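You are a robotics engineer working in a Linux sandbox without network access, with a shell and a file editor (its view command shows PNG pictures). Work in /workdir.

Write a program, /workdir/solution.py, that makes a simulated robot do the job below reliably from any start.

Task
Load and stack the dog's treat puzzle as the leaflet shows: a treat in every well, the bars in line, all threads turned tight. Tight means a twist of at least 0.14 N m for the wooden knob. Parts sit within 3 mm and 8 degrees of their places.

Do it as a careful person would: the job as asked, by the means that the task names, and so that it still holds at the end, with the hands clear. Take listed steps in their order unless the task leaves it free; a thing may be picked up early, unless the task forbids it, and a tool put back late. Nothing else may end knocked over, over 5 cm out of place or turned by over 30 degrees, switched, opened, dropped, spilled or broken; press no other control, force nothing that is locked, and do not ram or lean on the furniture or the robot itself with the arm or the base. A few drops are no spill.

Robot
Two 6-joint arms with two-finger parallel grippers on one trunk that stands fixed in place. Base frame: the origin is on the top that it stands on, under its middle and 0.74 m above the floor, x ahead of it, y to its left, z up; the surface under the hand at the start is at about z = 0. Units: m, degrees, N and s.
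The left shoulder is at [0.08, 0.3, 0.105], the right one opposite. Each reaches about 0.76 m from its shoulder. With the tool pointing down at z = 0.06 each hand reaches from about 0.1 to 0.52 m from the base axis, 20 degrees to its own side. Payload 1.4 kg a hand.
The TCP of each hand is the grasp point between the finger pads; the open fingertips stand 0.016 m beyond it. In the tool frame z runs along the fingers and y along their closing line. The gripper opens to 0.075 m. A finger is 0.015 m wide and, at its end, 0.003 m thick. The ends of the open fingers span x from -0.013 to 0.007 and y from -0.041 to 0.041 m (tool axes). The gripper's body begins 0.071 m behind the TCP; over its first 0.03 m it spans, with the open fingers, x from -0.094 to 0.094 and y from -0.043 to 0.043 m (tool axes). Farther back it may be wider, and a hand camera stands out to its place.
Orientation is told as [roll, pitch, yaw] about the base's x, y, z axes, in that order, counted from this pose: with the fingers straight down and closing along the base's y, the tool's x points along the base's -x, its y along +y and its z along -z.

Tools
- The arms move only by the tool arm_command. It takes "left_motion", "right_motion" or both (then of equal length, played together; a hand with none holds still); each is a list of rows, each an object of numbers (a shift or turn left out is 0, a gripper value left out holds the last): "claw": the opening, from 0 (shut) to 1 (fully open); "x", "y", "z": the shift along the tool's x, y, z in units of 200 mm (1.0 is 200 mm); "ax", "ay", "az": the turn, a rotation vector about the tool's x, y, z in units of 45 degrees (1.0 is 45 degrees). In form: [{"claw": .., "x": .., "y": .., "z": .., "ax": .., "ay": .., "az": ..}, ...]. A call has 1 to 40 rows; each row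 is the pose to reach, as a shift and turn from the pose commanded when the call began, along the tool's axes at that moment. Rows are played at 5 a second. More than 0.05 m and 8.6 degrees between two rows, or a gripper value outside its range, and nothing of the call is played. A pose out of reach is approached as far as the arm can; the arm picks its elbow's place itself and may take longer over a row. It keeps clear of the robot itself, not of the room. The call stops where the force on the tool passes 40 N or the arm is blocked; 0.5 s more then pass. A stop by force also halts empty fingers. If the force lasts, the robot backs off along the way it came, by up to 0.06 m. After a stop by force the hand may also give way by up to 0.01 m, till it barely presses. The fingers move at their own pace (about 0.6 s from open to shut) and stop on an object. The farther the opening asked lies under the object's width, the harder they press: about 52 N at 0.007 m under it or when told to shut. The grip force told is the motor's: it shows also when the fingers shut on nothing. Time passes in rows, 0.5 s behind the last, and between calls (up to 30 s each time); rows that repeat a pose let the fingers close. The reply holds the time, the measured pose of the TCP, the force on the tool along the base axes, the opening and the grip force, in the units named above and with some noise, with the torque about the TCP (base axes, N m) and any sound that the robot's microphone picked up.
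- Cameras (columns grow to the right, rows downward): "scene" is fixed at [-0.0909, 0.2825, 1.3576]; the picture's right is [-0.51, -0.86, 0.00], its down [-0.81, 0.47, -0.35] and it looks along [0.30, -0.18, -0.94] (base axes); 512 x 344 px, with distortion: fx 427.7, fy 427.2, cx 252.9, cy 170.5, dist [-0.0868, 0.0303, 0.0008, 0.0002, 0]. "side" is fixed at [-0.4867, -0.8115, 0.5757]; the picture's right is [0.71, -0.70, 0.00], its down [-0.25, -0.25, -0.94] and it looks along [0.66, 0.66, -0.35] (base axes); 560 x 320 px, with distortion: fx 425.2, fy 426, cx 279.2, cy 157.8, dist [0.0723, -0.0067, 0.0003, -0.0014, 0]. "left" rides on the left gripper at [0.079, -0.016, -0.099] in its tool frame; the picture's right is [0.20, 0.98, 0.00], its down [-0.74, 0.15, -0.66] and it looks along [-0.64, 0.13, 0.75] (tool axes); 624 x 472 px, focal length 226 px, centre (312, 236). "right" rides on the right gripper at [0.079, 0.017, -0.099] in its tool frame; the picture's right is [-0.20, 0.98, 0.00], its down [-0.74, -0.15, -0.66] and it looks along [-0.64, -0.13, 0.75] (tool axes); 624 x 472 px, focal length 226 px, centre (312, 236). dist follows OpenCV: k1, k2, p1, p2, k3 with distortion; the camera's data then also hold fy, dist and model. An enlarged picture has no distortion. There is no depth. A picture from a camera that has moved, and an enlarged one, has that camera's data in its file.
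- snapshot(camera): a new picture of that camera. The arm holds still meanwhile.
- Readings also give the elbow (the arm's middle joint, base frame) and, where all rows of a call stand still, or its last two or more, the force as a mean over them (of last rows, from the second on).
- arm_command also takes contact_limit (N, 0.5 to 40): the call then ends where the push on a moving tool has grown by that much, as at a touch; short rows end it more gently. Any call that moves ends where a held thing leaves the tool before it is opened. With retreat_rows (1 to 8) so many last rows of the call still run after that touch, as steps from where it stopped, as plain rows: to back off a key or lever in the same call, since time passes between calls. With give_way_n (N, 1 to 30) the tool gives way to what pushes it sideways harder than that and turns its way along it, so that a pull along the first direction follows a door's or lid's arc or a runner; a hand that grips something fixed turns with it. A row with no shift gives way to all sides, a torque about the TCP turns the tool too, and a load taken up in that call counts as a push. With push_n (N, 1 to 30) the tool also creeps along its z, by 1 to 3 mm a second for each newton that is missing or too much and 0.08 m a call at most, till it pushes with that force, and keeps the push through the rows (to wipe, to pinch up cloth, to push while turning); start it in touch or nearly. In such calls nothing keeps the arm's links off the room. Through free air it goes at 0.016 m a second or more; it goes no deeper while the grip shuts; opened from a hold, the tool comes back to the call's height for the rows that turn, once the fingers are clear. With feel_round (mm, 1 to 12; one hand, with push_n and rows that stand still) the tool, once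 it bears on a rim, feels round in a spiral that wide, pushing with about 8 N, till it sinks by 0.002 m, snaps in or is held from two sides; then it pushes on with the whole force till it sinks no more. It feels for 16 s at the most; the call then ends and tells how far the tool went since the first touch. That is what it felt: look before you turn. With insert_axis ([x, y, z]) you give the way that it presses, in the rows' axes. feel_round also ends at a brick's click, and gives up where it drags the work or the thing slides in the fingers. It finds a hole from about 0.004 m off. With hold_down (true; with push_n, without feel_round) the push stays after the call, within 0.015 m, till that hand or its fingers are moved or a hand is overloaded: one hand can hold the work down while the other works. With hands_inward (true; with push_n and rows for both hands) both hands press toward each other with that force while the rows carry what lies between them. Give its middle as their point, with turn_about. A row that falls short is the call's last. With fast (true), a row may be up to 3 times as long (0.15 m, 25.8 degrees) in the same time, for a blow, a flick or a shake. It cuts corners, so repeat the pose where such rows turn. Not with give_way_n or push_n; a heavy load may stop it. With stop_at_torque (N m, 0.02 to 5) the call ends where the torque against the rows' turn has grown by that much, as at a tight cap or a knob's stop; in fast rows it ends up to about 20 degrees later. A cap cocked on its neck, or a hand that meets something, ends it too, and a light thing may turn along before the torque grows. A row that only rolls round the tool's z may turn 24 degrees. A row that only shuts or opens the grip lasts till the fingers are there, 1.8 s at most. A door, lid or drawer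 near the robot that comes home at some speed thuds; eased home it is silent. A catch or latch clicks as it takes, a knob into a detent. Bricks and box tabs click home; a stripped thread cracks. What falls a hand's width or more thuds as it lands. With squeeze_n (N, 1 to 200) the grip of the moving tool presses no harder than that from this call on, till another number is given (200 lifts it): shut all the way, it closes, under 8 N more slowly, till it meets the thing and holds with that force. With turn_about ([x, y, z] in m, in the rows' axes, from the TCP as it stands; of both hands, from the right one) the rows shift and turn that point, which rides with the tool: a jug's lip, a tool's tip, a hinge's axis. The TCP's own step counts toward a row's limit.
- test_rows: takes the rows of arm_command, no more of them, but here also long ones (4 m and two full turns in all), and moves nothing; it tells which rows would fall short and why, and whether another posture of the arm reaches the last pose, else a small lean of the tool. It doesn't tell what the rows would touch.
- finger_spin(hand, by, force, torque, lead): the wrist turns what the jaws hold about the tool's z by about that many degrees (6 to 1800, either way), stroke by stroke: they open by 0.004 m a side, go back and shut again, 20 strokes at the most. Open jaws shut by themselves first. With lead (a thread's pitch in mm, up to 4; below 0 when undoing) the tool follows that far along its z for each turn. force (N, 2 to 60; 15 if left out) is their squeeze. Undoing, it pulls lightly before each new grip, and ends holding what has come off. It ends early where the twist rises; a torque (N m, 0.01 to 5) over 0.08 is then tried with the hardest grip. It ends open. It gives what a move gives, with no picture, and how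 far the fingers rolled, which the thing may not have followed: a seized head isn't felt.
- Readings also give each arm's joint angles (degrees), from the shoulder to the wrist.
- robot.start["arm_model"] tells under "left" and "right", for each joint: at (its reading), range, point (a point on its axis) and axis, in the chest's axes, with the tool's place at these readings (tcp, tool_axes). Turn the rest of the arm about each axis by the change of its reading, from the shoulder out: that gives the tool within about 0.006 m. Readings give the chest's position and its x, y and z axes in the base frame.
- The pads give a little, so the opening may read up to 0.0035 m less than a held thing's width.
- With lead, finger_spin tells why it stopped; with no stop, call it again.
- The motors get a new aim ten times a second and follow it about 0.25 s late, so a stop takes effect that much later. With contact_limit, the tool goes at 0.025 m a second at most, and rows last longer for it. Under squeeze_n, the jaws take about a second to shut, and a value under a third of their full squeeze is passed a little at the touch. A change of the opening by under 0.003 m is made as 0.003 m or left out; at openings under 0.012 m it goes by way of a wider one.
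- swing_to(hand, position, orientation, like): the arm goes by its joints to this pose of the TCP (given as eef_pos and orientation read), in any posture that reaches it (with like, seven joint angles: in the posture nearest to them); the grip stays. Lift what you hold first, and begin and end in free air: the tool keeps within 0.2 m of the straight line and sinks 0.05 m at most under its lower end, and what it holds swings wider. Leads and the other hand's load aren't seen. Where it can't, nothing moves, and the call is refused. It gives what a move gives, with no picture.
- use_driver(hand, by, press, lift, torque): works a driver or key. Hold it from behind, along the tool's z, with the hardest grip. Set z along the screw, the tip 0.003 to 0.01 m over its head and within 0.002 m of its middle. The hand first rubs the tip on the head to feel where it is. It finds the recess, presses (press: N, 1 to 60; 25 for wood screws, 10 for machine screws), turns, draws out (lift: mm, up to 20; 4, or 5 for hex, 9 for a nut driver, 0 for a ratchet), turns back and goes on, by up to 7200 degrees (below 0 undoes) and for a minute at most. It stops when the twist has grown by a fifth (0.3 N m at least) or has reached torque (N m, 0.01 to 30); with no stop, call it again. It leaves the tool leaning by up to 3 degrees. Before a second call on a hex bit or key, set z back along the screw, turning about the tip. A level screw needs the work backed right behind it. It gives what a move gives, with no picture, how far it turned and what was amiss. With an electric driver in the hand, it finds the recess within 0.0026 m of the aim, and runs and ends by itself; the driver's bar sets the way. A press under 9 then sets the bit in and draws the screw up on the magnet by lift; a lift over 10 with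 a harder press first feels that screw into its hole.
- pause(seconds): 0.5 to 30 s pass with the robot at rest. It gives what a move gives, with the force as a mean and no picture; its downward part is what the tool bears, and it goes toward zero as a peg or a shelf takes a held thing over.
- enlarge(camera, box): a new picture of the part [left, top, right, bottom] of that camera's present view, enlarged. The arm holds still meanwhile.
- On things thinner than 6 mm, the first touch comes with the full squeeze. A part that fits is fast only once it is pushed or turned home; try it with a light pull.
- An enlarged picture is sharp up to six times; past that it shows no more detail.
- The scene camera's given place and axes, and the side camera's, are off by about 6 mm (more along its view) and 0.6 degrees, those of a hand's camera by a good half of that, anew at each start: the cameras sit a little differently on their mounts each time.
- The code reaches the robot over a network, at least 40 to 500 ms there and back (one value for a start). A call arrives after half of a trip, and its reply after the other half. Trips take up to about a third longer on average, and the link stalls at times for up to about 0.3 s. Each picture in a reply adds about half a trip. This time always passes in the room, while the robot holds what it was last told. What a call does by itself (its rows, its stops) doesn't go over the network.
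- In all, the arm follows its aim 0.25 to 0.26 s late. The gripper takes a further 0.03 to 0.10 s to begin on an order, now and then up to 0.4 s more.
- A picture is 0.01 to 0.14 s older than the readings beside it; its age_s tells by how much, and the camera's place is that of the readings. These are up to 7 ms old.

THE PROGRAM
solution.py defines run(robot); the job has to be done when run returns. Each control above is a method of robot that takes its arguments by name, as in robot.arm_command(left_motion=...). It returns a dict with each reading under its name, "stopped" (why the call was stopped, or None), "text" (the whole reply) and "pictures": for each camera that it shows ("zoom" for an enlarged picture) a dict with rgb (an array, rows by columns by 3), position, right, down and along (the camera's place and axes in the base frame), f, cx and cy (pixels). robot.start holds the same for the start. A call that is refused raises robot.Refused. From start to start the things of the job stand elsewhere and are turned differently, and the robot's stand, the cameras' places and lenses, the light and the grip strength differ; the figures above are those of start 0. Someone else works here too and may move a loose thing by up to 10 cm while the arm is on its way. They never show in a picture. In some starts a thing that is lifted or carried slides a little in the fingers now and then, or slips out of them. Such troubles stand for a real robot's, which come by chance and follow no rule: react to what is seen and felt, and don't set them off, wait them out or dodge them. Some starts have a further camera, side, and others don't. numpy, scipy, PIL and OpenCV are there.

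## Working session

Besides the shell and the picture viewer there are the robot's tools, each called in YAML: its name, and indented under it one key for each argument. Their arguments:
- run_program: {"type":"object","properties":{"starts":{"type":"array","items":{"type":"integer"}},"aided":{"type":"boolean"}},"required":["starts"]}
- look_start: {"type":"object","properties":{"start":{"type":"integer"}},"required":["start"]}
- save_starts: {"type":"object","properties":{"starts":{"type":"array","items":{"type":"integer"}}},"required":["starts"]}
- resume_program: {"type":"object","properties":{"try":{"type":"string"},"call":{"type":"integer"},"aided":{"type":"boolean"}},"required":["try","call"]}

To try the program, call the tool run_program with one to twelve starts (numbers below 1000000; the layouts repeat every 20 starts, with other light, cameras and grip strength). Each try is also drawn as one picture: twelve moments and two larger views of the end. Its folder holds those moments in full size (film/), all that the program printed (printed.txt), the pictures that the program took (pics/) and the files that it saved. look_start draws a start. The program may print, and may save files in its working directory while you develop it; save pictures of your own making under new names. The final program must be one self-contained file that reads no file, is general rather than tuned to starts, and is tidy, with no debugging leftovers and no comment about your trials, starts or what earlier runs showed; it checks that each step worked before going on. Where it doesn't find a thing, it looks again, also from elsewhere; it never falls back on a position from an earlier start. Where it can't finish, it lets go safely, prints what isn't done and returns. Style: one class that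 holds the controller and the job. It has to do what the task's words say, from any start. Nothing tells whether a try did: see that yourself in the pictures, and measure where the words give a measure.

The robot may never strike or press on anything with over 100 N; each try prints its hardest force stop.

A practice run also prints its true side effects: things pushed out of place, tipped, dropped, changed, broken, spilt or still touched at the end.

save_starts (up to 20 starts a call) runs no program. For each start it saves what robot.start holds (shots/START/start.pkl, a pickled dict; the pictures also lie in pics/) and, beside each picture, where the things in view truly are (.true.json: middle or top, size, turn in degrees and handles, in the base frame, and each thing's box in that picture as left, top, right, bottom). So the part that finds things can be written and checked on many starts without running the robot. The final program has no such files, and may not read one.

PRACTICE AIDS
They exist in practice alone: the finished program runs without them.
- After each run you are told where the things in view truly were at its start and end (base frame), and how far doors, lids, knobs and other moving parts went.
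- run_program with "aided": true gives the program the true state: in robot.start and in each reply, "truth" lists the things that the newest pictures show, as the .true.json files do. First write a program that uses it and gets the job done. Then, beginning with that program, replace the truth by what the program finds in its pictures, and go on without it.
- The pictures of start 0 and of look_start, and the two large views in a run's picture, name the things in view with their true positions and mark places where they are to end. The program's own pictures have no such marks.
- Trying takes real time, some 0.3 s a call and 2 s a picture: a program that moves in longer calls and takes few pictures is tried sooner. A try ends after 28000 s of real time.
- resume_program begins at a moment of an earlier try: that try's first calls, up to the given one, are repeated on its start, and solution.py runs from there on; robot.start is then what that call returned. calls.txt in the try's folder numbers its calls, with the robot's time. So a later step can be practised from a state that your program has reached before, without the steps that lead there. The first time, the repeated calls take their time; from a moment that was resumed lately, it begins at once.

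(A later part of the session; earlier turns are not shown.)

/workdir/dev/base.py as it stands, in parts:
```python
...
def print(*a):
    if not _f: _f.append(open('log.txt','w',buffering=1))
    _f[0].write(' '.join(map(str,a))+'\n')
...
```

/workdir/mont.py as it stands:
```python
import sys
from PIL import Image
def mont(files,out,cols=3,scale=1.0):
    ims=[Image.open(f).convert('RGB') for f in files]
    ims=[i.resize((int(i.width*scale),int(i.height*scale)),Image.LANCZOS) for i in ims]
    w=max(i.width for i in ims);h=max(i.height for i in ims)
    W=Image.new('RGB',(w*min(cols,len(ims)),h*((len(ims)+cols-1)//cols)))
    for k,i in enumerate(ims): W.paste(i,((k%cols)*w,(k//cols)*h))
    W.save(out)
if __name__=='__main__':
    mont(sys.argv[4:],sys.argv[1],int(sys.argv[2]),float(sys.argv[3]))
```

View /workdir/view/m.png

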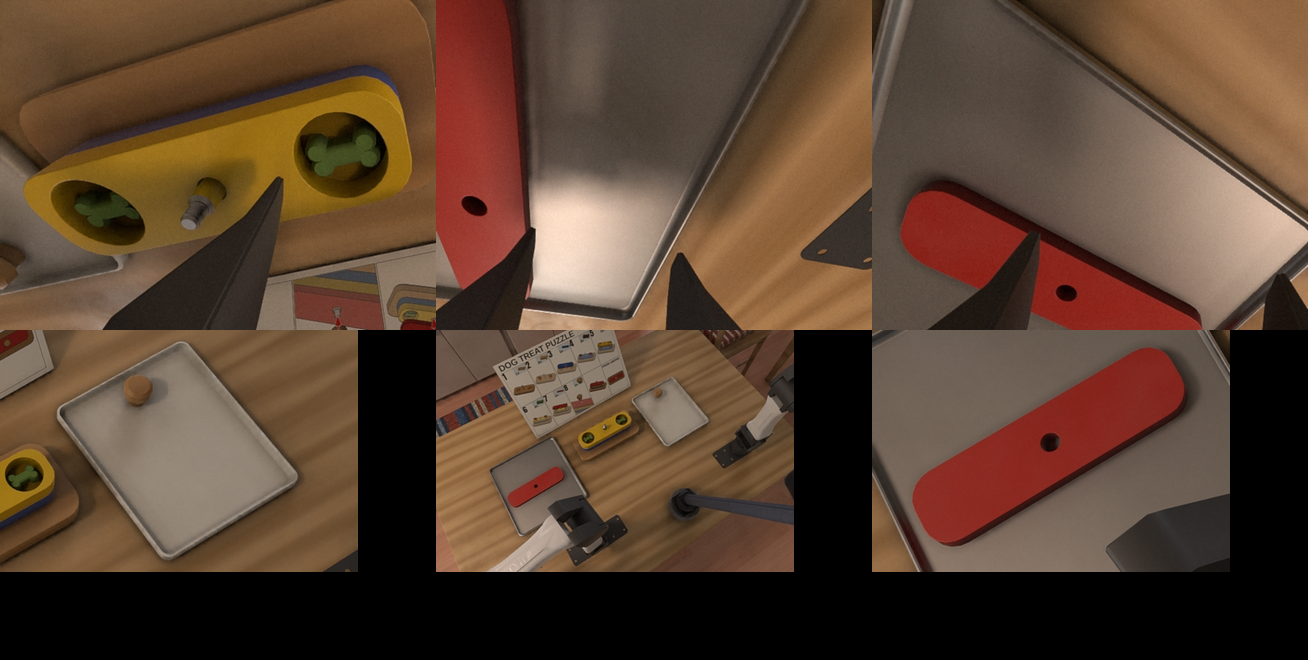

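run_program:
  starts: [400,404,405,407,408,414,417,419,523,546,572,598]

```text
start 400: the program ran to its end; ended at 979 s after 389 calls; force stops 0; side effects: none; picture: runs/068_start400/film.png
truly, at the start (base frame, m): treat puzzle base middle [0.418, 0.101, 0.049], turned 71.0 degrees; beige dog treat middle [0.438, -0.123, 0.011], turned 59.0 degrees; beige dog treat middle [0.284, -0.226, 0.011], turned 173.0 degrees; blue treat bar middle [0.38, 0.38, 0.015], turned -90.0 degrees; brown dog treat middle [0.342, -0.178, 0.011], turned -154.0 degrees; brown dog treat middle [0.303, -0.294, 0.007], turned 94.0 degrees; yellow treat bar middle [0.465, 0.38, 0.015], turned -90.0 degrees; green dog treat middle [0.348, -0.129, 0.011], turned -95.0 degrees; green dog treat middle [0.37, -0.26, 0.011], turned 173.0 degrees; red cover bar middle [0.295, 0.38, 0.011], turned -90.0 degrees; wooden knob middle [0.452, -0.175, 0.02], turned 90.0 degrees; puzzle parts tray middle [0.38, 0.38, 0.007], turned -90.0 degrees; dog treat tray middle [0.37, -0.175, 0.007], turned -90.0 degrees; leaflet middle [0.642, 0.096, 0.133], turned -90.0 degrees
truly, at the end (base frame, m): treat puzzle base middle [0.418, 0.101, 0.049], turned 71.0 degrees; beige dog treat middle [0.441, 0.165, 0.018], turned 71.0 degrees; beige dog treat middle [0.396, 0.037, 0.018], turned -109.0 degrees; blue treat bar middle [0.418, 0.102, 0.039], turned 71.0 degrees; brown dog treat middle [0.439, 0.166, 0.04], turned 71.0 degrees; brown dog treat middle [0.396, 0.039, 0.04], turned -109.0 degrees; yellow treat bar middle [0.418, 0.102, 0.061], turned 71.0 degrees; green dog treat middle [0.395, 0.039, 0.062], turned -109.0 degrees; green dog treat middle [0.44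, 0.165, 0.062], turned 70.0 degrees; red cover bar middle [0.417, 0.101, 0.079], turned 71.0 degrees; wooden knob middle [0.418, 0.101, 0.103], turned 109.0 degrees; puzzle parts tray middle [0.38, 0.38, 0.007], turned -90.0 degrees
Setback: the brown treat 1 isn't where it should be
The puzzle is loaded, in line and tight.

start 404: the program ran to its end; ended at 1103 s after 414 calls; force stops 0; side effects: none; picture: runs/068_start404/film.png
truly, at the start (base frame, m): treat puzzle base middle [0.335, 0.091, 0.049], turned 174.0 degrees; beige dog treat middle [0.307, -0.148, 0.011], turned -143.0 degrees; beige dog treat middle [0.226, -0.2, 0.011], turned -63.0 degrees; blue treat bar middle [0.33, 0.33, 0.015], turned -90.0 degrees; brown dog treat middle [0.349, -0.289, 0.011], turned 53.0 degrees; brown dog treat middle [0.334, -0.214, 0.011], turned 34.0 degrees; yellow treat bar middle [0.415, 0.33, 0.015], turned -90.0 degrees; green dog treat middle [0.279, -0.116, 0.011], turned -173.0 degrees; green dog treat middle [0.232, -0.344, 0.007], turned -8.0 degrees; red cover bar middle [0.245, 0.33, 0.011], turned -90.0 degrees; wooden knob middle [0.4, -0.222, 0.02], turned 78.0 degrees; puzzle parts tray middle [0.33, 0.33, 0.007], turned -90.0 degrees; dog treat tray middle [0.32, -0.205, 0.007], turned -102.0 degrees; leaflet middle [0.587, 0.039, 0.133], turned -92.0 degrees
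truly, at the end (base frame, m): treat puzzle base middle [0.335, 0.09, 0.049], turned 174.0 degrees; beige dog treat middle [0.268, 0.099, 0.018], turned 173.0 degrees; beige dog treat middle [0.403, 0.083, 0.018], turned 173.0 degrees; blue treat bar middle [0.335, 0.091, 0.039], turned 174.0 degrees; brown dog treat middle [0.268, 0.098, 0.04], turned -6.0 degrees; brown dog treat middle [0.403, 0.082, 0.04], turned -7.0 degrees; yellow treat bar middle [0.335, 0.09, 0.061], turned 174.0 degrees; green dog treat middle [0.404, 0.081, 0.062], turned 173.0 degrees; green dog treat middle [0.268, 0.097, 0.062], turned -7.0 degrees; red cover bar middle [0.334, 0.091, 0.079], turned 174.0 degrees; wooden knob middle [0.335, 0.09, 0.103], turned 101.0 degrees; puzzle parts tray middle [0.33, 0.33, 0.007], turned -90.0 degrees; dog treat tray middle [0.32, -0.205, 0.007], turned -102.0 degrees
Setback: the green treat 1 isn't where it should be
Setback: the left arm didn't finish its move (stopped in row 10 (left hand): the held thing left the tool; the commanded pose is now the measured one)
The puzzle is loaded, in line and tight.

start 405: the program ran to its end; ended at 813 s after 332 calls; force stops 0; side effects: none; picture: runs/068_start405/film.png
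truly, at the start (base frame, m): treat puzzle base middle [0.324, 0.09, 0.049], turned -24.0 degrees; beige dog treat middle [0.382, -0.107, 0.011], turned 12.0 degrees; beige dog treat middle [0.236, -0.233, 0.011], turned 155.0 degrees; blue treat bar middle [0.33, 0.38, 0.015], turned -90.0 degrees; brown dog treat middle [0.327, -0.242, 0.011], turned -159.0 degrees; brown dog treat middle [0.302, -0.167, 0.011], turned 81.0 degrees; yellow treat bar middle [0.415, 0.38, 0.015], turned -90.0 degrees; green dog treat middle [0.319, -0.076, 0.011], turned -164.0 degrees; green dog treat middle [0.259, -0.145, 0.011], turned -7.0 degrees; red cover bar middle [0.245, 0.38, 0.011], turned -90.0 degrees; wooden knob middle [0.398, -0.166, 0.02], turned 85.0 degrees; puzzle parts tray middle [0.33, 0.38, 0.007], turned -90.0 degrees; dog treat tray middle [0.316, -0.159, 0.007], turned -95.0 degrees; leaflet middle [0.58, 0.09, 0.133], turned -90.0 degrees
truly, at the end (base frame, m): treat puzzle base middle [0.324, 0.09, 0.049], turned -24.0 degrees; beige dog treat middle [0.263, 0.119, 0.018], turned -24.0 degrees; beige dog treat middle [0.387, 0.061, 0.018], turned 157.0 degrees; blue treat bar middle [0.324, 0.09, 0.039], turned 156.0 degrees; brown dog treat middle [0.263, 0.119, 0.04], turned 156.0 degrees; brown dog treat middle [0.386, 0.061, 0.04], turned -24.0 degrees; yellow treat bar middle [0.324, 0.09, 0.061], turned 156.0 degrees; green dog treat middle [0.263, 0.117, 0.062], turned -25.0 degrees; green dog treat middle [0.386, 0.062, 0.062], turned -25.0 degrees; red cover bar middle [0.324, 0.09, 0.079], turned 156.0 degrees; wooden knob middle [0.324, 0.09, 0.103], turned 139.0 degrees; puzzle parts tray middle [0.33, 0.38, 0.007], turned -90.0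 degrees
The puzzle is loaded, in line and tight.

start 407: the program ran to its end; ended at 925 s after 320 calls; force stops 0; side effects: none; picture: runs/068_start407/film.png
truly, at the start (base frame, m): treat puzzle base middle [0.317, 0.083, 0.049], turned 58.0 degrees; beige dog treat middle [0.356, -0.179, 0.011], turned 95.0 degrees; beige dog treat middle [0.255, -0.256, 0.011], turned 53.0 degrees; blue treat bar middle [0.33, 0.38, 0.015], turned -90.0 degrees; brown dog treat middle [0.238, -0.159, 0.011], turned -105.0 degrees; brown dog treat middle [0.277, -0.17, 0.011], turned 88.0 degrees; yellow treat bar middle [0.415, 0.38, 0.015], turned -90.0 degrees; green dog treat middle [0.314, -0.12, 0.011], turned 81.0 degrees; green dog treat middle [0.364, -0.266, 0.011], turned -30.0 degrees; red cover bar middle [0.245, 0.38, 0.011], turned -90.0 degrees; wooden knob middle [0.399, -0.191, 0.02], turned 88.0 degrees; puzzle parts tray middle [0.33, 0.38, 0.007], turned -90.0 degrees; dog treat tray middle [0.317, -0.188, 0.007], turned -92.0 degrees; leaflet middle [0.582, 0.068, 0.133], turned -90.0 degrees
truly, at the end (base frame, m): treat puzzle base middle [0.317, 0.083, 0.049], turned 58.0 degrees; beige dog treat middle [0.281, 0.025, 0.018], turned 59.0 degrees; beige dog treat middle [0.353, 0.14, 0.018], turned 59.0 degrees; blue treat bar middle [0.316, 0.083, 0.039], turned 58.0 degrees; brown dog treat middle [0.281, 0.026, 0.04], turned -122.0 degrees; brown dog treat middle [0.352, 0.141, 0.04], turned -122.0 degrees; yellow treat bar middle [0.317, 0.082, 0.061], turned 58.0 degrees; green dog treat middle [0.352, 0.141, 0.062], turned -122.0 degrees; green dog treat middle [0.282, 0.026, 0.062], turned 59.0 degrees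; red cover bar middle [0.317, 0.083, 0.079], turned 58.0 degrees; wooden knob middle [0.317, 0.083, 0.103], turned 126.0 degrees; puzzle parts tray middle [0.33, 0.38, 0.007], turned -90.0 degrees
Setback: the beige treat 1 isn't where it should be
Setback: the yellow bar isn't where it should be
The puzzle is loaded, in line and tight.

start 408: the program ran to its end; ended at 869 s after 323 calls; force stops 0; side effects: none; picture: runs/068_start408/film.png
truly, at the start (base frame, m): treat puzzle base middle [0.227, 0.084, 0.049], turned -1.0 degrees; beige dog treat middle [0.343, -0.171, 0.011], turned -122.0 degrees; beige dog treat middle [0.305, -0.343, 0.007], turned 146.0 degrees; blue treat bar middle [0.28, 0.33, 0.015], turned -90.0 degrees; brown dog treat middle [0.3, -0.241, 0.011], turned 88.0 degrees; brown dog treat middle [0.245, -0.248, 0.011], turned 16.0 degrees; yellow treat bar middle [0.365, 0.33, 0.015], turned -90.0 degrees; green dog treat middle [0.248, -0.179, 0.011], turned -95.0 degrees; green dog treat middle [0.194, -0.245, 0.011], turned -60.0 degrees; red cover bar middle [0.195, 0.33, 0.011], turned -90.0 degrees; wooden knob middle [0.352, -0.225, 0.02], turned 90.0 degrees; puzzle parts tray middle [0.28, 0.33, 0.007], turned -90.0 degrees; dog treat tray middle [0.27, -0.225, 0.007], turned -90.0 degrees; leaflet middle [0.541, 0.034, 0.133], turned -90.0 degrees; ice pop stand middle [0.495, 0.48, -0.171], turned -90.0 degrees; perch tray middle [0.2, 0.47, -0.188], turned -90.0 degrees
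truly, at the end (base frame, m): treat puzzle base middle [0.226, 0.084, 0.049], turned -1.0 degrees; beige dog treat middle [0.157, 0.085, 0.018], turned 179.0 degrees; blue treat bar middle [0.226, 0.085, 0.039], turned 179.0 degrees; brown dog treat middle [0.295, 0.083, 0.04], turned -1.0 degrees; brown dog treat middle [0.156, 0.086, 0.04], turned -1.0 degrees; yellow treat bar middle [0.226, 0.085, 0.061], turned 179.0 degrees; green dog treat middle [0.292, 0.084, 0.062], turned 179.0 degrees; red cover bar middle [0.226, 0.084, 0.079], turned 179.0 degrees; wooden knob middle [0.226, 0.084, 0.103], turned 125.0 degrees; puzzle parts tray middle [0.28, 0.33, 0.007], turned -90.0 degrees; perch tray middle [0.2, 0.47, -0.188], turned -90.0 degrees; dog treat tray middle [0.27, -0.225, 0.007], turned -90.0 degrees
Setback: the green treat 2 isn't where it should be
The puzzle is loaded, in line and tight.

start 414: the program ran to its end; ended at 814 s after 320 calls; force stops 0; side effects: none; picture: runs/068_start414/film.png
truly, at the start (base frame, m): treat puzzle base middle [0.326, -0.008, 0.049], turned 68.0 degrees; beige dog treat middle [0.403, -0.251, 0.011], turned 0.0 degrees; beige dog treat middle [0.276, -0.359, 0.011], turned 4.0 degrees; blue treat bar middle [0.38, 0.28, 0.015], turned -90.0 degrees; brown dog treat middle [0.37, -0.202, 0.011], turned 134.0 degrees; brown dog treat middle [0.387, -0.346, 0.011], turned -168.0 degrees; yellow treat bar middle [0.465, 0.28, 0.015], turned -90.0 degrees; green dog treat middle [0.303, -0.278, 0.011], turned 129.0 degrees; green dog treat middle [0.281, -0.205, 0.011], turned 163.0 degrees; red cover bar middle [0.295, 0.28, 0.011], turned -90.0 degrees; wooden knob middle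 [0.452, -0.275, 0.02], turned 90.0 degrees; puzzle parts tray middle [0.38, 0.28, 0.007], turned -90.0 degrees; dog treat tray middle [0.37, -0.275, 0.007], turned -90.0 degrees; leaflet middle [0.63, -0.01, 0.133], turned -90.0 degrees
truly, at the end (base frame, m): treat puzzle base middle [0.326, -0.008, 0.049], turned 68.0 degrees; beige dog treat middle [0.351, 0.056, 0.018], turned 70.0 degrees; beige dog treat middle [0.3, -0.071, 0.018], turned 69.0 degrees; blue treat bar middle [0.325, -0.009, 0.039], turned -111.0 degrees; brown dog treat middle [0.301, -0.071, 0.04], turned -111.0 degrees; brown dog treat middle [0.35, 0.056, 0.04], turned -111.0 degrees; yellow treat bar middle [0.325, -0.008, 0.061], turned -111.0 degrees; green dog treat middle [0.351, 0.056, 0.062], turned -111.0 degrees; green dog treat middle [0.301, -0.07, 0.062], turned -111.0 degrees; red cover bar middle [0.326, -0.009, 0.079], turned -111.0 degrees; wooden knob middle [0.326, -0.008, 0.103], turned 138.0 degrees; dog treat tray middle [0.37, -0.275, 0.007], turned -90.0 degrees; puzzle parts tray middle [0.38, 0.28, 0.007], turned -90.0 degrees
The puzzle is loaded, in line and tight.

start 417: the program ran to its end; ended at 778 s after 288 calls; force stops 0; side effects: none; picture: runs/068_start417/film.png
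truly, at the start (base frame, m): treat puzzle base middle [0.28, -0.028, 0.049], turned 167.0 degrees; beige dog treat middle [0.245, -0.223, 0.011], turned 86.0 degrees; beige dog treat middle [0.309, -0.271, 0.011], turned 137.0 degrees; blue treat bar middle [0.33, 0.28, 0.015], turned -90.0 degrees; brown dog treat middle [0.36, -0.319, 0.011], turned -129.0 degrees; brown dog treat middle [0.242, -0.392, 0.007], turned 21.0 degrees; yellow treat bar middle [0.415, 0.28, 0.015], turned -90.0 degrees; green dog treat middle [0.248, -0.305, 0.011], turned 173.0 degrees; green dog treat middle [0.308, -0.321, 0.011], turned 35.0 degrees; red cover bar middle [0.245, 0.28, 0.011], turned -90.0 degrees; wooden knob middle [0.406, -0.259, 0.02], turned 94.0 degrees; puzzle parts tray middle [0.33, 0.28, 0.007], turned -90.0 degrees; dog treat tray middle [0.325, -0.265, 0.007], turned -86.0 degrees; leaflet middle [0.584, 0.093, 0.133], turned -88.0 degrees
truly, at the end (base frame, m): treat puzzle base middle [0.28, -0.028, 0.049], turned 167.0 degrees; beige dog treat middle [0.347, -0.043, 0.018], turned -12.0 degrees; beige dog treat middle [0.214, -0.013, 0.018], turned 169.0 degrees; blue treat bar middle [0.28, -0.028, 0.039], turned -13.0 degrees; brown dog treat middle [0.214, -0.012, 0.04], turned 168.0 degrees; brown dog treat middle [0.346, -0.043, 0.04], turned -13.0 degrees; yellow treat bar middle [0.28, -0.027, 0.061], turned -13.0 degrees; green dog treat middle [0.347, -0.042, 0.062], turned 167.0 degrees; green dog treat middle [0.215, -0.012, 0.062], turned -8.0 degrees; red cover bar middle [0.28, -0.028, 0.079], turned -13.0 degrees; wooden knob middle [0.28, -0.028, 0.103], turned 141.0 degrees; dog treat tray middle [0.325, -0.265, 0.007],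 turned -86.0 degrees; puzzle parts tray middle [0.33, 0.28, 0.007], turned -90.0 degrees
The puzzle is loaded, in line and tight.

start 419: the program ran to its end; ended at 775 s after 281 calls; force stops 0; side effects: none; picture: runs/068_start419/film.png
truly, at the start (base frame, m): treat puzzle base middle [0.318, -0.024, 0.049], turned 7.0 degrees; beige dog treat middle [0.374, -0.395, 0.007], turned -77.0 degrees; beige dog treat middle [0.275, -0.298, 0.011], turned 3.0 degrees; blue treat bar middle [0.38, 0.28, 0.015], turned -90.0 degrees; brown dog treat middle [0.333, -0.235, 0.011], turned -119.0 degrees; brown dog treat middle [0.35, -0.289, 0.011], turned -82.0 degrees; yellow treat bar middle [0.465, 0.28, 0.015], turned -90.0 degrees; green dog treat middle [0.442, -0.2, 0.011], turned 69.0 degrees; green dog treat middle [0.289, -0.156, 0.007], turned -18.0 degrees; red cover bar middle [0.295, 0.28, 0.011], turned -90.0 degrees; wooden knob middle [0.452, -0.275, 0.02], turned 90.0 degrees; puzzle parts tray middle [0.38, 0.28, 0.007], turned -90.0 degrees; dog treat tray middle [0.37, -0.275, 0.007], turned -90.0 degrees; perch ring middle [0.33, 0.42, -0.186], turned 90.0 degrees; perch tray middle [0.3, 0.42, -0.188], turned -90.0 degrees; leaflet middle [0.63, -0.01, 0.133], turned -90.0 degrees
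truly, at the end (base frame, m): treat puzzle base middle [0.318, -0.024, 0.049], turned 7.0 degrees; beige dog treat middle [0.251, -0.033, 0.018], turned 7.0 degrees; blue treat bar middle [0.318, -0.023, 0.039], turned 7.0 degrees; brown dog treat middle [0.251, -0.031, 0.04], turned -172.0 degrees; yellow treat bar middle [0.319, -0.024, 0.061], turned -173.0 degrees; red cover bar middle [0.318, -0.024, 0.079], turned 7.0 degrees; wooden knob middle [0.318, -0.024, 0.103], turned 116.0 degrees; bee guard middle [0.203, 0.503, -0.184], turned 90.0 degrees; puzzle parts tray middle [0.38, 0.28, 0.007], turned -90.0 degrees; dog treat tray middle [0.37, -0.275, 0.007], turned -90.0 degrees; perch tray middle [0.3, 0.42, -0.188], turned -90.0 degrees; perch ring middle [0.33, 0.42, -0.186], turned 90.0 degrees
Setback: the yellow bar isn't where it should be
The puzzle is loaded, in line and tight.

start 523: the program ran to its end; ended at 1099 s after 469 calls; force stops 0; side effects: none; picture: runs/068_start523/film.png
truly, at the start (base frame, m): treat puzzle base middle [0.313, 0.054, 0.049], turned 167.0 degrees; beige dog treat middle [0.411, -0.101, 0.011], turned 75.0 degrees; beige dog treat middle [0.344, -0.214, 0.011], turned -138.0 degrees; blue treat bar middle [0.38, 0.38, 0.015], turned -90.0 degrees; brown dog treat middle [0.296, -0.125, 0.011], turned -86.0 degrees; brown dog treat middle [0.289, -0.293, 0.007], turned 172.0 degrees; yellow treat bar middle [0.465, 0.38, 0.015], turned -90.0 degrees; green dog treat middle [0.348, -0.129, 0.011], turned -95.0 degrees; green dog treat middle [0.444, -0.26, 0.011], turned -176.0 degrees; red cover bar middle [0.295, 0.38, 0.011], turned -90.0 degrees; wooden knob middle [0.452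, -0.175, 0.02], turned 90.0 degrees; puzzle parts tray middle [0.38, 0.38, 0.007], turned -90.0 degrees; dog treat tray middle [0.37, -0.175, 0.007], turned -90.0 degrees; leaflet middle [0.636, 0.026, 0.133], turned -91.0 degrees; ice pop stand middle [0.595, 0.53, -0.171], turned -90.0 degrees
truly, at the end (base frame, m): treat puzzle base middle [0.313, 0.053, 0.049], turned 167.0 degrees; beige dog treat middle [0.247, 0.067, 0.018], turned -9.0 degrees; beige dog treat middle [0.38, 0.038, 0.018], turned 169.0 degrees; blue treat bar middle [0.313, 0.053, 0.039], turned 168.0 degrees; brown dog treat middle [0.379, 0.037, 0.04], turned 173.0 degrees; yellow treat bar middle [0.312, 0.053, 0.061], turned 167.0 degrees; green dog treat middle [0.379, 0.037, 0.062], turned 166.0 degrees; green dog treat middle [0.246, 0.069, 0.062], turned 166.0 degrees; red cover bar middle [0.313, 0.053, 0.079], turned 167.0 degrees; wooden knob middle [0.313, 0.053, 0.103], turned 138.0 degrees; puzzle parts tray middle [0.38, 0.38, 0.007], turned -90.0 degrees
Setback: the beige treat 2 isn't where it should be
Setback: the left arm didn't finish its move (stopped in row 9 (left hand): the held thing left the tool; the commanded pose is now the measured one)
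Setback: the green treat 1 isn't where it should be
Setback: the left arm didn't finish its move (stopped in row 6 (left hand): the held thing left the tool; the commanded pose is now the measured one)
The puzzle is loaded, in line and tight.

start 546: the program ran to its end; ended at 976 s after 346 calls; force stops 0; side effects: none; picture: runs/068_start546/film.png
truly, at the start (base frame, m): treat puzzle base middle [0.336, 0.035, 0.049], turned -28.0 degrees; beige dog treat middle [0.415, -0.277, 0.011], turned 44.0 degrees; beige dog treat middle [0.397, -0.339, 0.007], turned -8.0 degrees; blue treat bar middle [0.38, 0.33, 0.015], turned -90.0 degrees; brown dog treat middle [0.296, -0.175, 0.011], turned -86.0 degrees; brown dog treat middle [0.331, -0.245, 0.011], turned -164.0 degrees; yellow treat bar middle [0.465, 0.33, 0.015], turned -90.0 degrees; green dog treat middle [0.35, -0.146, 0.011], turned 108.0 degrees; green dog treat middle [0.303, -0.309, 0.011], turned -178.0 degrees; red cover bar middle [0.295, 0.33, 0.011], turned -90.0 degrees; wooden knob middle [0.452, -0.225, 0.02], turned 90.0 degrees; puzzle parts tray middle [0.38, 0.33, 0.007], turned -90.0 degrees; dog treat tray middle [0.37, -0.225, 0.007], turned -90.0 degrees; leaflet middle [0.63, -0.041, 0.133], turned -90.0 degrees
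truly, at the end (base frame, m): treat puzzle base middle [0.336, 0.035, 0.049], turned -28.0 degrees; beige dog treat middle [0.276, 0.067, 0.018], turned -29.0 degrees; beige dog treat middle [0.397, 0.003, 0.018], turned 152.0 degrees; blue treat bar middle [0.337, 0.035, 0.039], turned 152.0 degrees; brown dog treat middle [0.276, 0.068, 0.04], turned 153.0 degrees; brown dog treat middle [0.397, 0.003, 0.04], turned 153.0 degrees; yellow treat bar middle [0.337, 0.035, 0.061], turned 152.0 degrees; green dog treat middle [0.396, 0.004, 0.062], turned -28.0 degrees; green dog treat middle [0.277, 0.067, 0.062], turned -28.0 degrees; red cover bar middle [0.336, 0.035, 0.079], turned 152.0 degrees; wooden knob middle [0.336, 0.035, 0.103], turned 155.0 degrees; puzzle parts tray middle [0.38, 0.33, 0.007], turned -90.0 degrees
Setback: the beige treat 1 isn't where it should be
Setback: the right arm didn't finish its move (stopped in row 18 (right hand): the held thing left the tool; the commanded pose is now the measured one)
The puzzle is loaded, in line and tight.

start 572: the program ran to its end; ended at 788 s after 293 calls; force stops 0; side effects: none; picture: runs/068_start572/film.png
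truly, at the start (base frame, m): treat puzzle base middle [0.299, -0.03, 0.049], turned 29.0 degrees; beige dog treat middle [0.406, -0.252, 0.011], turned -71.0 degrees; beige dog treat middle [0.305, -0.373, 0.011], turned -4.0 degrees; blue treat bar middle [0.38, 0.23, 0.015], turned -90.0 degrees; brown dog treat middle [0.318, -0.321, 0.011], turned 31.0 degrees; brown dog treat middle [0.297, -0.264, 0.011], turned -168.0 degrees; yellow treat bar middle [0.465, 0.23, 0.015], turned -90.0 degrees; green dog treat middle [0.337, -0.441, 0.007], turned 33.0 degrees; green dog treat middle [0.391, -0.38, 0.011], turned -178.0 degrees; red cover bar middle [0.295, 0.23, 0.011], turned -90.0 degrees; wooden knob middle [0.464, -0.3, 0.02], turned 96.0 degrees; dog treat tray middle [0.382, -0.309, 0.007], turned -84.0 degrees; puzzle parts tray middle [0.38, 0.23, 0.007], turned -90.0 degrees; leaflet middle [0.639, -0.051, 0.133], turned -91.0 degrees
truly, at the end (base frame, m): treat puzzle base middle [0.299, -0.03, 0.049], turned 29.0 degrees; beige dog treat middle [0.239, -0.063, 0.018], turned 30.0 degrees; beige dog treat middle [0.358, 0.004, 0.018], turned 29.0 degrees; blue treat bar middle [0.298, -0.03, 0.039], turned 29.0 degrees; brown dog treat middle [0.24, -0.061, 0.04], turned 29.0 degrees; brown dog treat middle [0.357, 0.003, 0.04], turned -151.0 degrees; yellow treat bar middle [0.299, -0.029, 0.061], turned 29.0 degrees; green dog treat middle [0.358, 0.003, 0.062], turned 29.0 degrees; green dog treat middle [0.24, -0.061, 0.062], turned -151.0 degrees; red cover bar middle [0.299, -0.029, 0.079], turned 29.0 degrees; wooden knob middle [0.299, -0.03, 0.103], turned 142.0 degrees; dog treat tray middle [0.382, -0.309, 0.007], turned -84.0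 degrees; puzzle parts tray middle [0.38, 0.23, 0.007], turned -90.0 degrees
Setback: the red bar isn't where it should be
The puzzle is loaded, in line and tight.

start 598: the program ran to its end; ended at 953 s after 383 calls; force stops 0; side effects: none; picture: runs/068_start598/film.png
truly, at the start (base frame, m): treat puzzle base middle [0.314, 0.055, 0.049], turned 174.0 degrees; beige dog treat middle [0.398, -0.13, 0.011], turned -75.0 degrees; beige dog treat middle [0.298, -0.233, 0.011], turned -93.0 degrees; blue treat bar middle [0.38, 0.33, 0.015], turned -90.0 degrees; brown dog treat middle [0.337, -0.19, 0.011], turned -176.0 degrees; brown dog treat middle [0.388, -0.188, 0.011], turned -4.0 degrees; yellow treat bar middle [0.465, 0.33, 0.015], turned -90.0 degrees; green dog treat middle [0.346, -0.14, 0.011], turned -93.0 degrees; green dog treat middle [0.434, -0.248, 0.011], turned 166.0 degrees; red cover bar middle [0.295, 0.33, 0.011], turned -90.0 degrees; wooden knob middle [0.452, -0.182, 0.02], turned 92.0 degrees; puzzle parts tray middle [0.38, 0.33, 0.007], turned -90.0 degrees; dog treat tray middle [0.37, -0.185, 0.007], turned -88.0 degrees; leaflet middle [0.629, 0.062, 0.133], turned -90.0 degrees; ice pop stand middle [0.595, 0.48, -0.171], turned -90.0 degrees
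truly, at the end (base frame, m): treat puzzle base middle [0.313, 0.055, 0.049], turned 174.0 degrees; beige dog treat middle [0.247, 0.062, 0.018], turned 171.0 degrees; beige dog treat middle [0.382, 0.047, 0.018], turned 174.0 degrees; blue treat bar middle [0.313, 0.055, 0.039], turned 175.0 degrees; brown dog treat middle [0.246, 0.06, 0.04], turned 174.0 degrees; brown dog treat middle [0.38, 0.047, 0.04], turned -5.0 degrees; yellow treat bar middle [0.314, 0.054, 0.061], turned 174.0 degrees; green dog treat middle [0.246, 0.06, 0.062], turned 175.0 degrees; green dog treat middle [0.382, 0.047, 0.062], turned 174.0 degrees; red cover bar middle [0.313, 0.055, 0.079], turned 174.0 degrees; wooden knob middle [0.313, 0.055, 0.103], turned 118.0 degrees; puzzle parts tray middle [0.38, 0.33, 0.007], turned -90.0 degrees
Setback: the right arm didn't finish its move (stopped in row 6 (right hand): the held thing left the tool; the commanded pose is now the measured one)
The puzzle is loaded, in line and tight.
```

```bash
cd /workdir && cmp solution.py dev/final_067.py && cmp solution.py runs/068_start598/solution.py && echo same; cat > /tmp/m.py <<'E'
import numpy as np
D={400:((.418,.101,71),[(.441,.165),(.396,.037)],(.418,.102,71),[(.439,.166),(.396,.039)],(.418,.102,71),[(.395,.039),(.44,.165)]),
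404:((.335,.09,174),[(.268,.099),(.403,.083)],(.335,.091,174),[(.268,.098),(.403,.082)],(.335,.09,174),[(.404,.081),(.268,.097)]),
405:((.324,.09,-24),[(.263,.119),(.387,.061)],(.324,.09,156),[(.263,.119),(.386,.061)],(.324,.09,156),[(.263,.117),(.386,.062)]),
407:((.317,.083,58),[(.281,.025),(.353,.14)],(.316,.083,58),[(.281,.026),(.352,.141)],(.317,.082,58),[(.352,.141),(.282,.026)]),
408:((.226,.084,-1),[(.157,.085)],(.226,.085,179),[(.295,.083),(.156,.086)],(.226,.085,179),[(.292,.084)]),
414:((.326,-.008,68),[(.351,.056),(.3,-.071)],(.325,-.009,-111),[(.301,-.071),(.35,.056)],(.325,-.008,-111),[(.351,.056),(.301,-.07)]),
417:((.28,-.028,167),[(.347,-.043),(.214,-.013)],(.28,-.028,-13),[(.214,-.012),(.346,-.043)],(.28,-.027,-13),[(.347,-.042),(.215,-.012)]),
419:((.318,-.024,7),[(.251,-.033)],(.318,-.023,7),[(.251,-.031)],(.319,-.024,-173),[]),
523:((.313,.053,167),[(.247,.067),(.38,.038)],(.313,.053,168),[(.379,.037)],(.312,.053,167),[(.379,.037),(.246,.069)]),
546:((.336,.035,-28),[(.276,.067),(.397,.003)],(.337,.035,152),[(.276,.068),(.397,.003)],(.337,.035,152),[(.396,.004),(.277,.067)]),
572:((.299,-.03,29),[(.239,-.063),(.358,.004)],(.298,-.03,29),[(.24,-.061),(.357,.003)],(.299,-.029,29),[(.358,.003),(.24,-.061)]),
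598:((.313,.055,174),[(.247,.062),(.382,.047)],(.313,.055,175),[(.246,.06),(.38,.047)],(.314,.054,174),[(.246,.06),(.382,.047)])}
def err(t,s):
    a=np.radians(s[2]);d=.068*np.array([np.cos(a),np.sin(a)])
    return min(np.linalg.norm(np.array(t)-s[:2]-g*d) for g in(1,-1))*1e3
for k,v in D.items():
    print(k,'to own well',np.round([err(t,s) for s,ts in zip(v[::2],v[1::2]) for t in ts],1),'worst against base %.1f'%max(err(t,v[0]) for ts in v[1::2] for t in ts))
E
python3 /tmp/m.py; for s in 408 419 523; do echo $s; ls runs/068_start$s/pics | grep png | sed 's/_zoom.png//' | tr '\n' ' '; echo; done
python3 mont.py view/m.png 8 0.3 $(ls runs/068_start419/pics/*zoom.png | tail -56)
```

```text
same
400 to own well [0.9 0.3 1.2 1.3 1.6 1.3] worst against base 2.5
404 to own well [2.  0.4 0.6 1.9 2.3 0.6] worst against base 2.3
405 to own well [1.7 1.6 1.7 1.3 1.3 0.4] worst against base 1.7
407 to own well [0.3 0.7 1.2 0.3 1.7 2. ] worst against base 1.2
408 to own well [1.  1.3 2.  2. ] worst against base 2.3
414 to own well [1.1 0.5 1.5 1.6 1.7 1.5] worst against base 1.8
417 to own well [0.8 0.4 0.7 0.4 0.8 1.3] worst against base 1.5
419 to own well [0.9 0.6] worst against base 1.4
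523 to own well [1.3 0.8 1.9 1.  0.7] worst against base 1.3
546 to own well [0.1 1.  1.4 0.1 1.4 0.1] worst against base 1.1
572 to own well [0.5 1.1 2.5 0.5 1.1 1.1] worst against base 2.0
598 to own well [1.6 1.6 1.2 2.2 1.2 0.4] worst against base 2.2
408
000_left.png 000_right.png 000_scene.png 000_side.png 004 005 007 008 009 010 011 012 013 017 018 020 025 026 028 031 039 040 050 053 055 063 064 074 079 087 088 097 101 108 109 118 120 133 140 141 149 153 159 160 170 174 176 179 180 181 182 183 184 185 186 187 188 189 190 191 193 194 196 199 205 206 216 218 230 237 238 251 254 261 262 272 276 282 283 301 305 371 
419
000_left.png 000_right.png 000_scene.png 000_side.png 004 005 007 008 009 010 011 012 015 016 018 023 024 026 029 037 038 047 049 057 058 068 073 080 081 091 095 102 103 120 123 130 131 140 144 146 148 149 150 151 152 153 156 164 165 174 178 186 187 194 196 203 204 213 217 223 224 233 236 243 244 253 255 326 
523
000_left.png 000_right.png 000_scene.png 000_side.png 004 005 007 008 009 010 011 012 013 017 018 020 025 026 028 031 033 036 037 038 039 040 041 042 043 044 046 047 049 050 052 053 055 056 060 063 071 072 082 084 093 094 107 111 123 124 125 126 127 128 129 132 140 141 150 154 164 165 189 191 200 201 223 227 233 234 244 246 255 256 266 269 280 281 295 296 299 300 301 302 303 304 305 306 308 309 310 311 312 313 314 316 319 321 323 331 332 333 334 335 336 337 338 340 341 342 343 344 345 346 348 350 354 357 365 366 378 381 399 405 406 413 415 422 423 431 434 444 445 458 462 525 
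```

View /workdir/view/m.png

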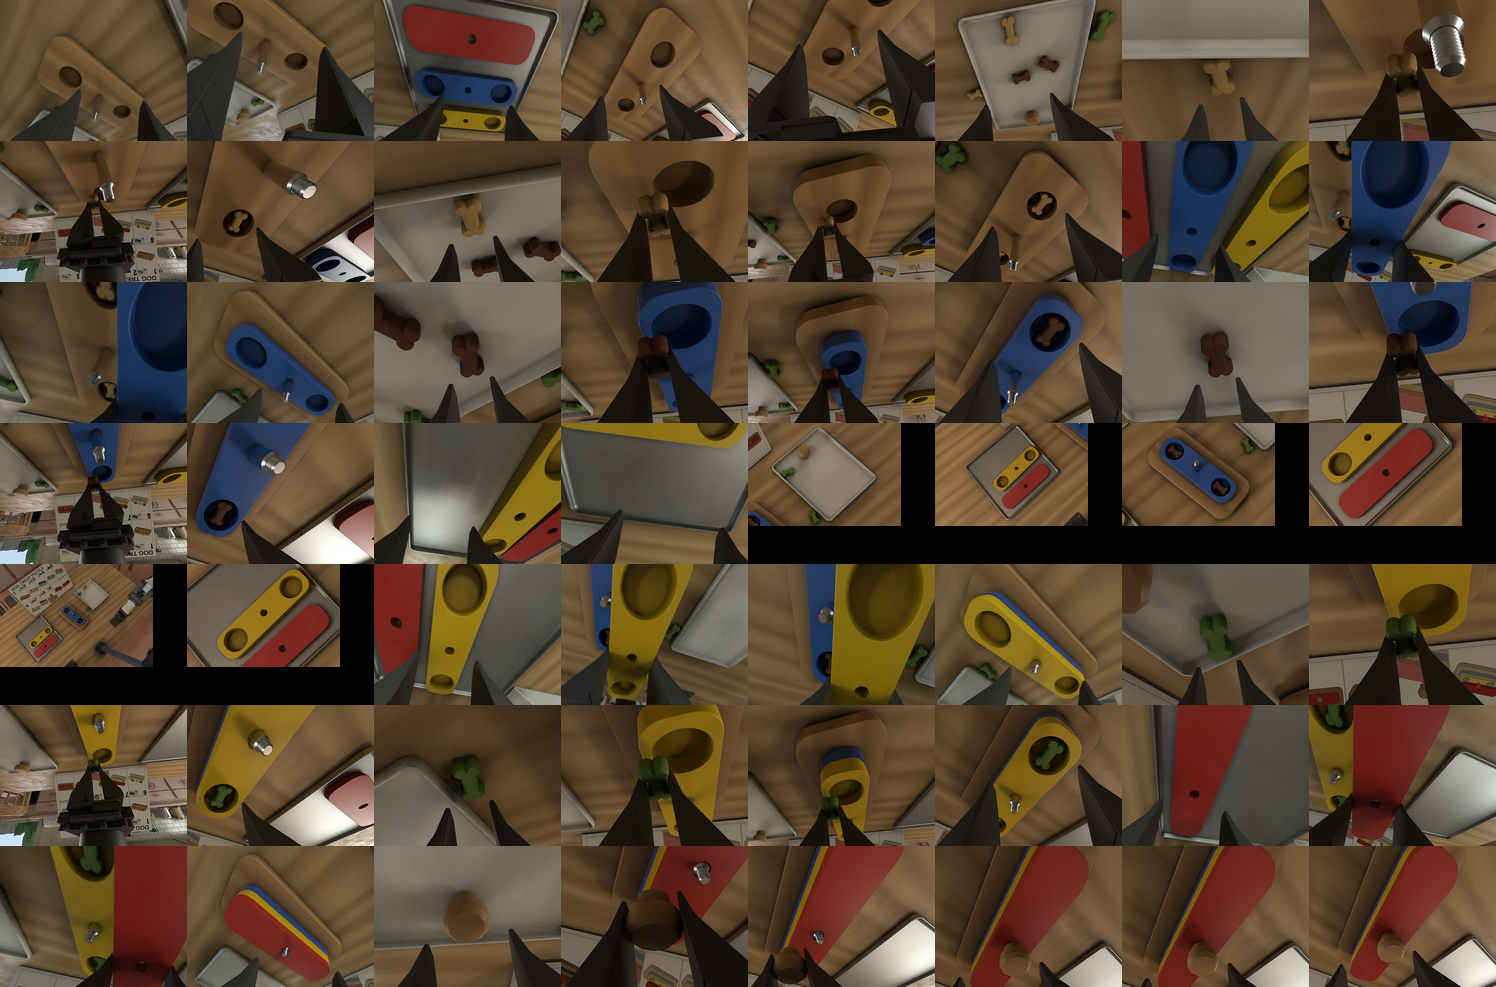

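```bash
cd /workdir && python3 mont.py view/m.png 4 0.55 runs/068_start408/pics/{050,074,216,251}_zoom.png runs/068_start523/pics/{189,223,244,266,295,378,399,525}_zoom.png
```

```text
(no output)
```

View /workdir/view/m.png

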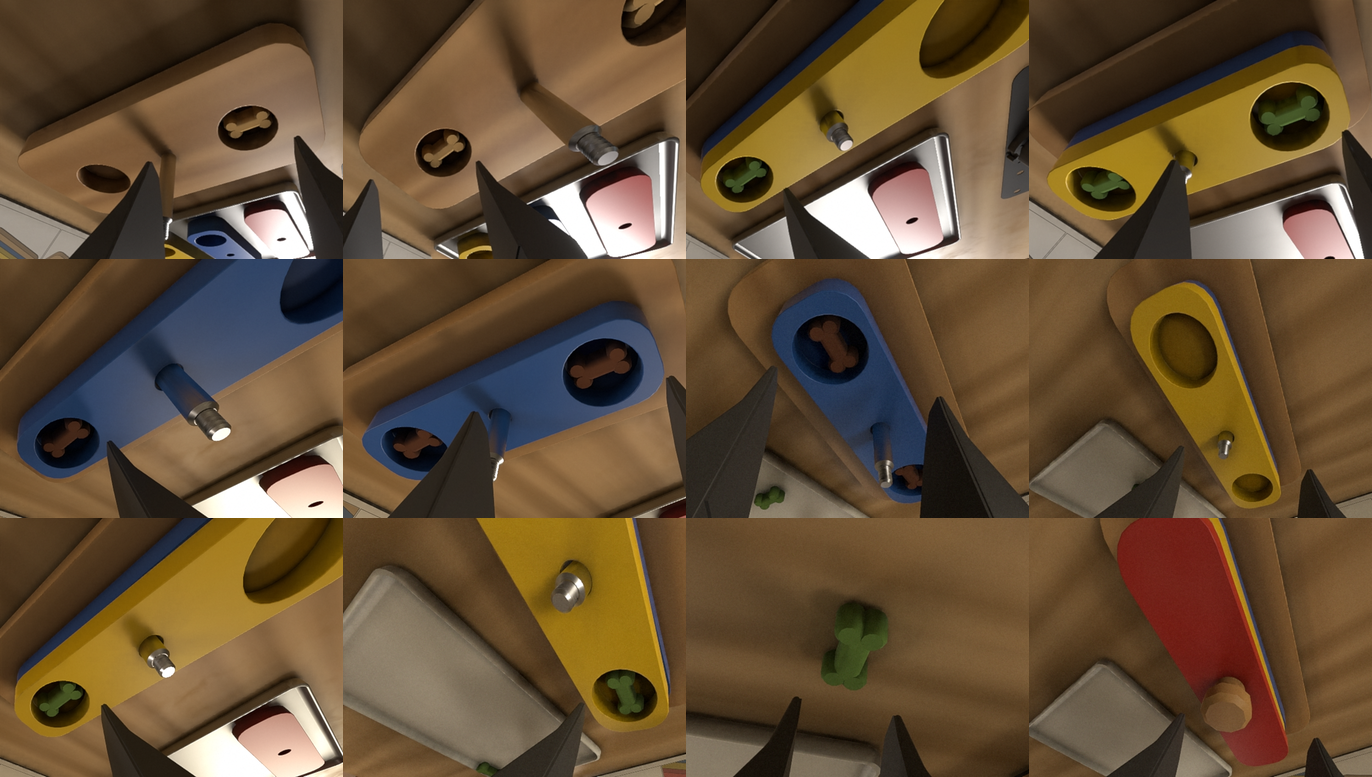

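View /workdir/runs/068_start523/film.png

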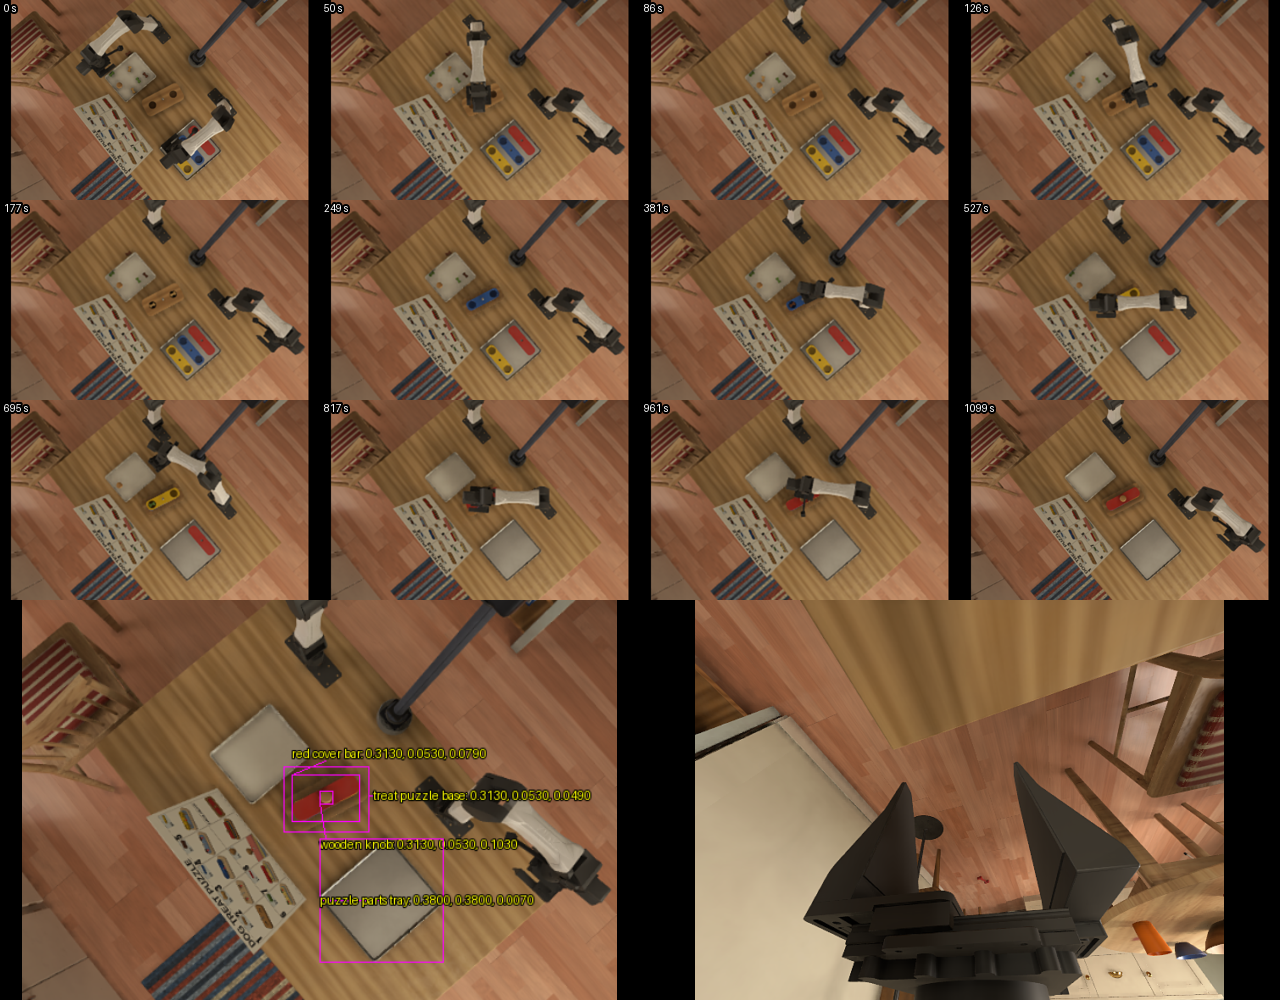

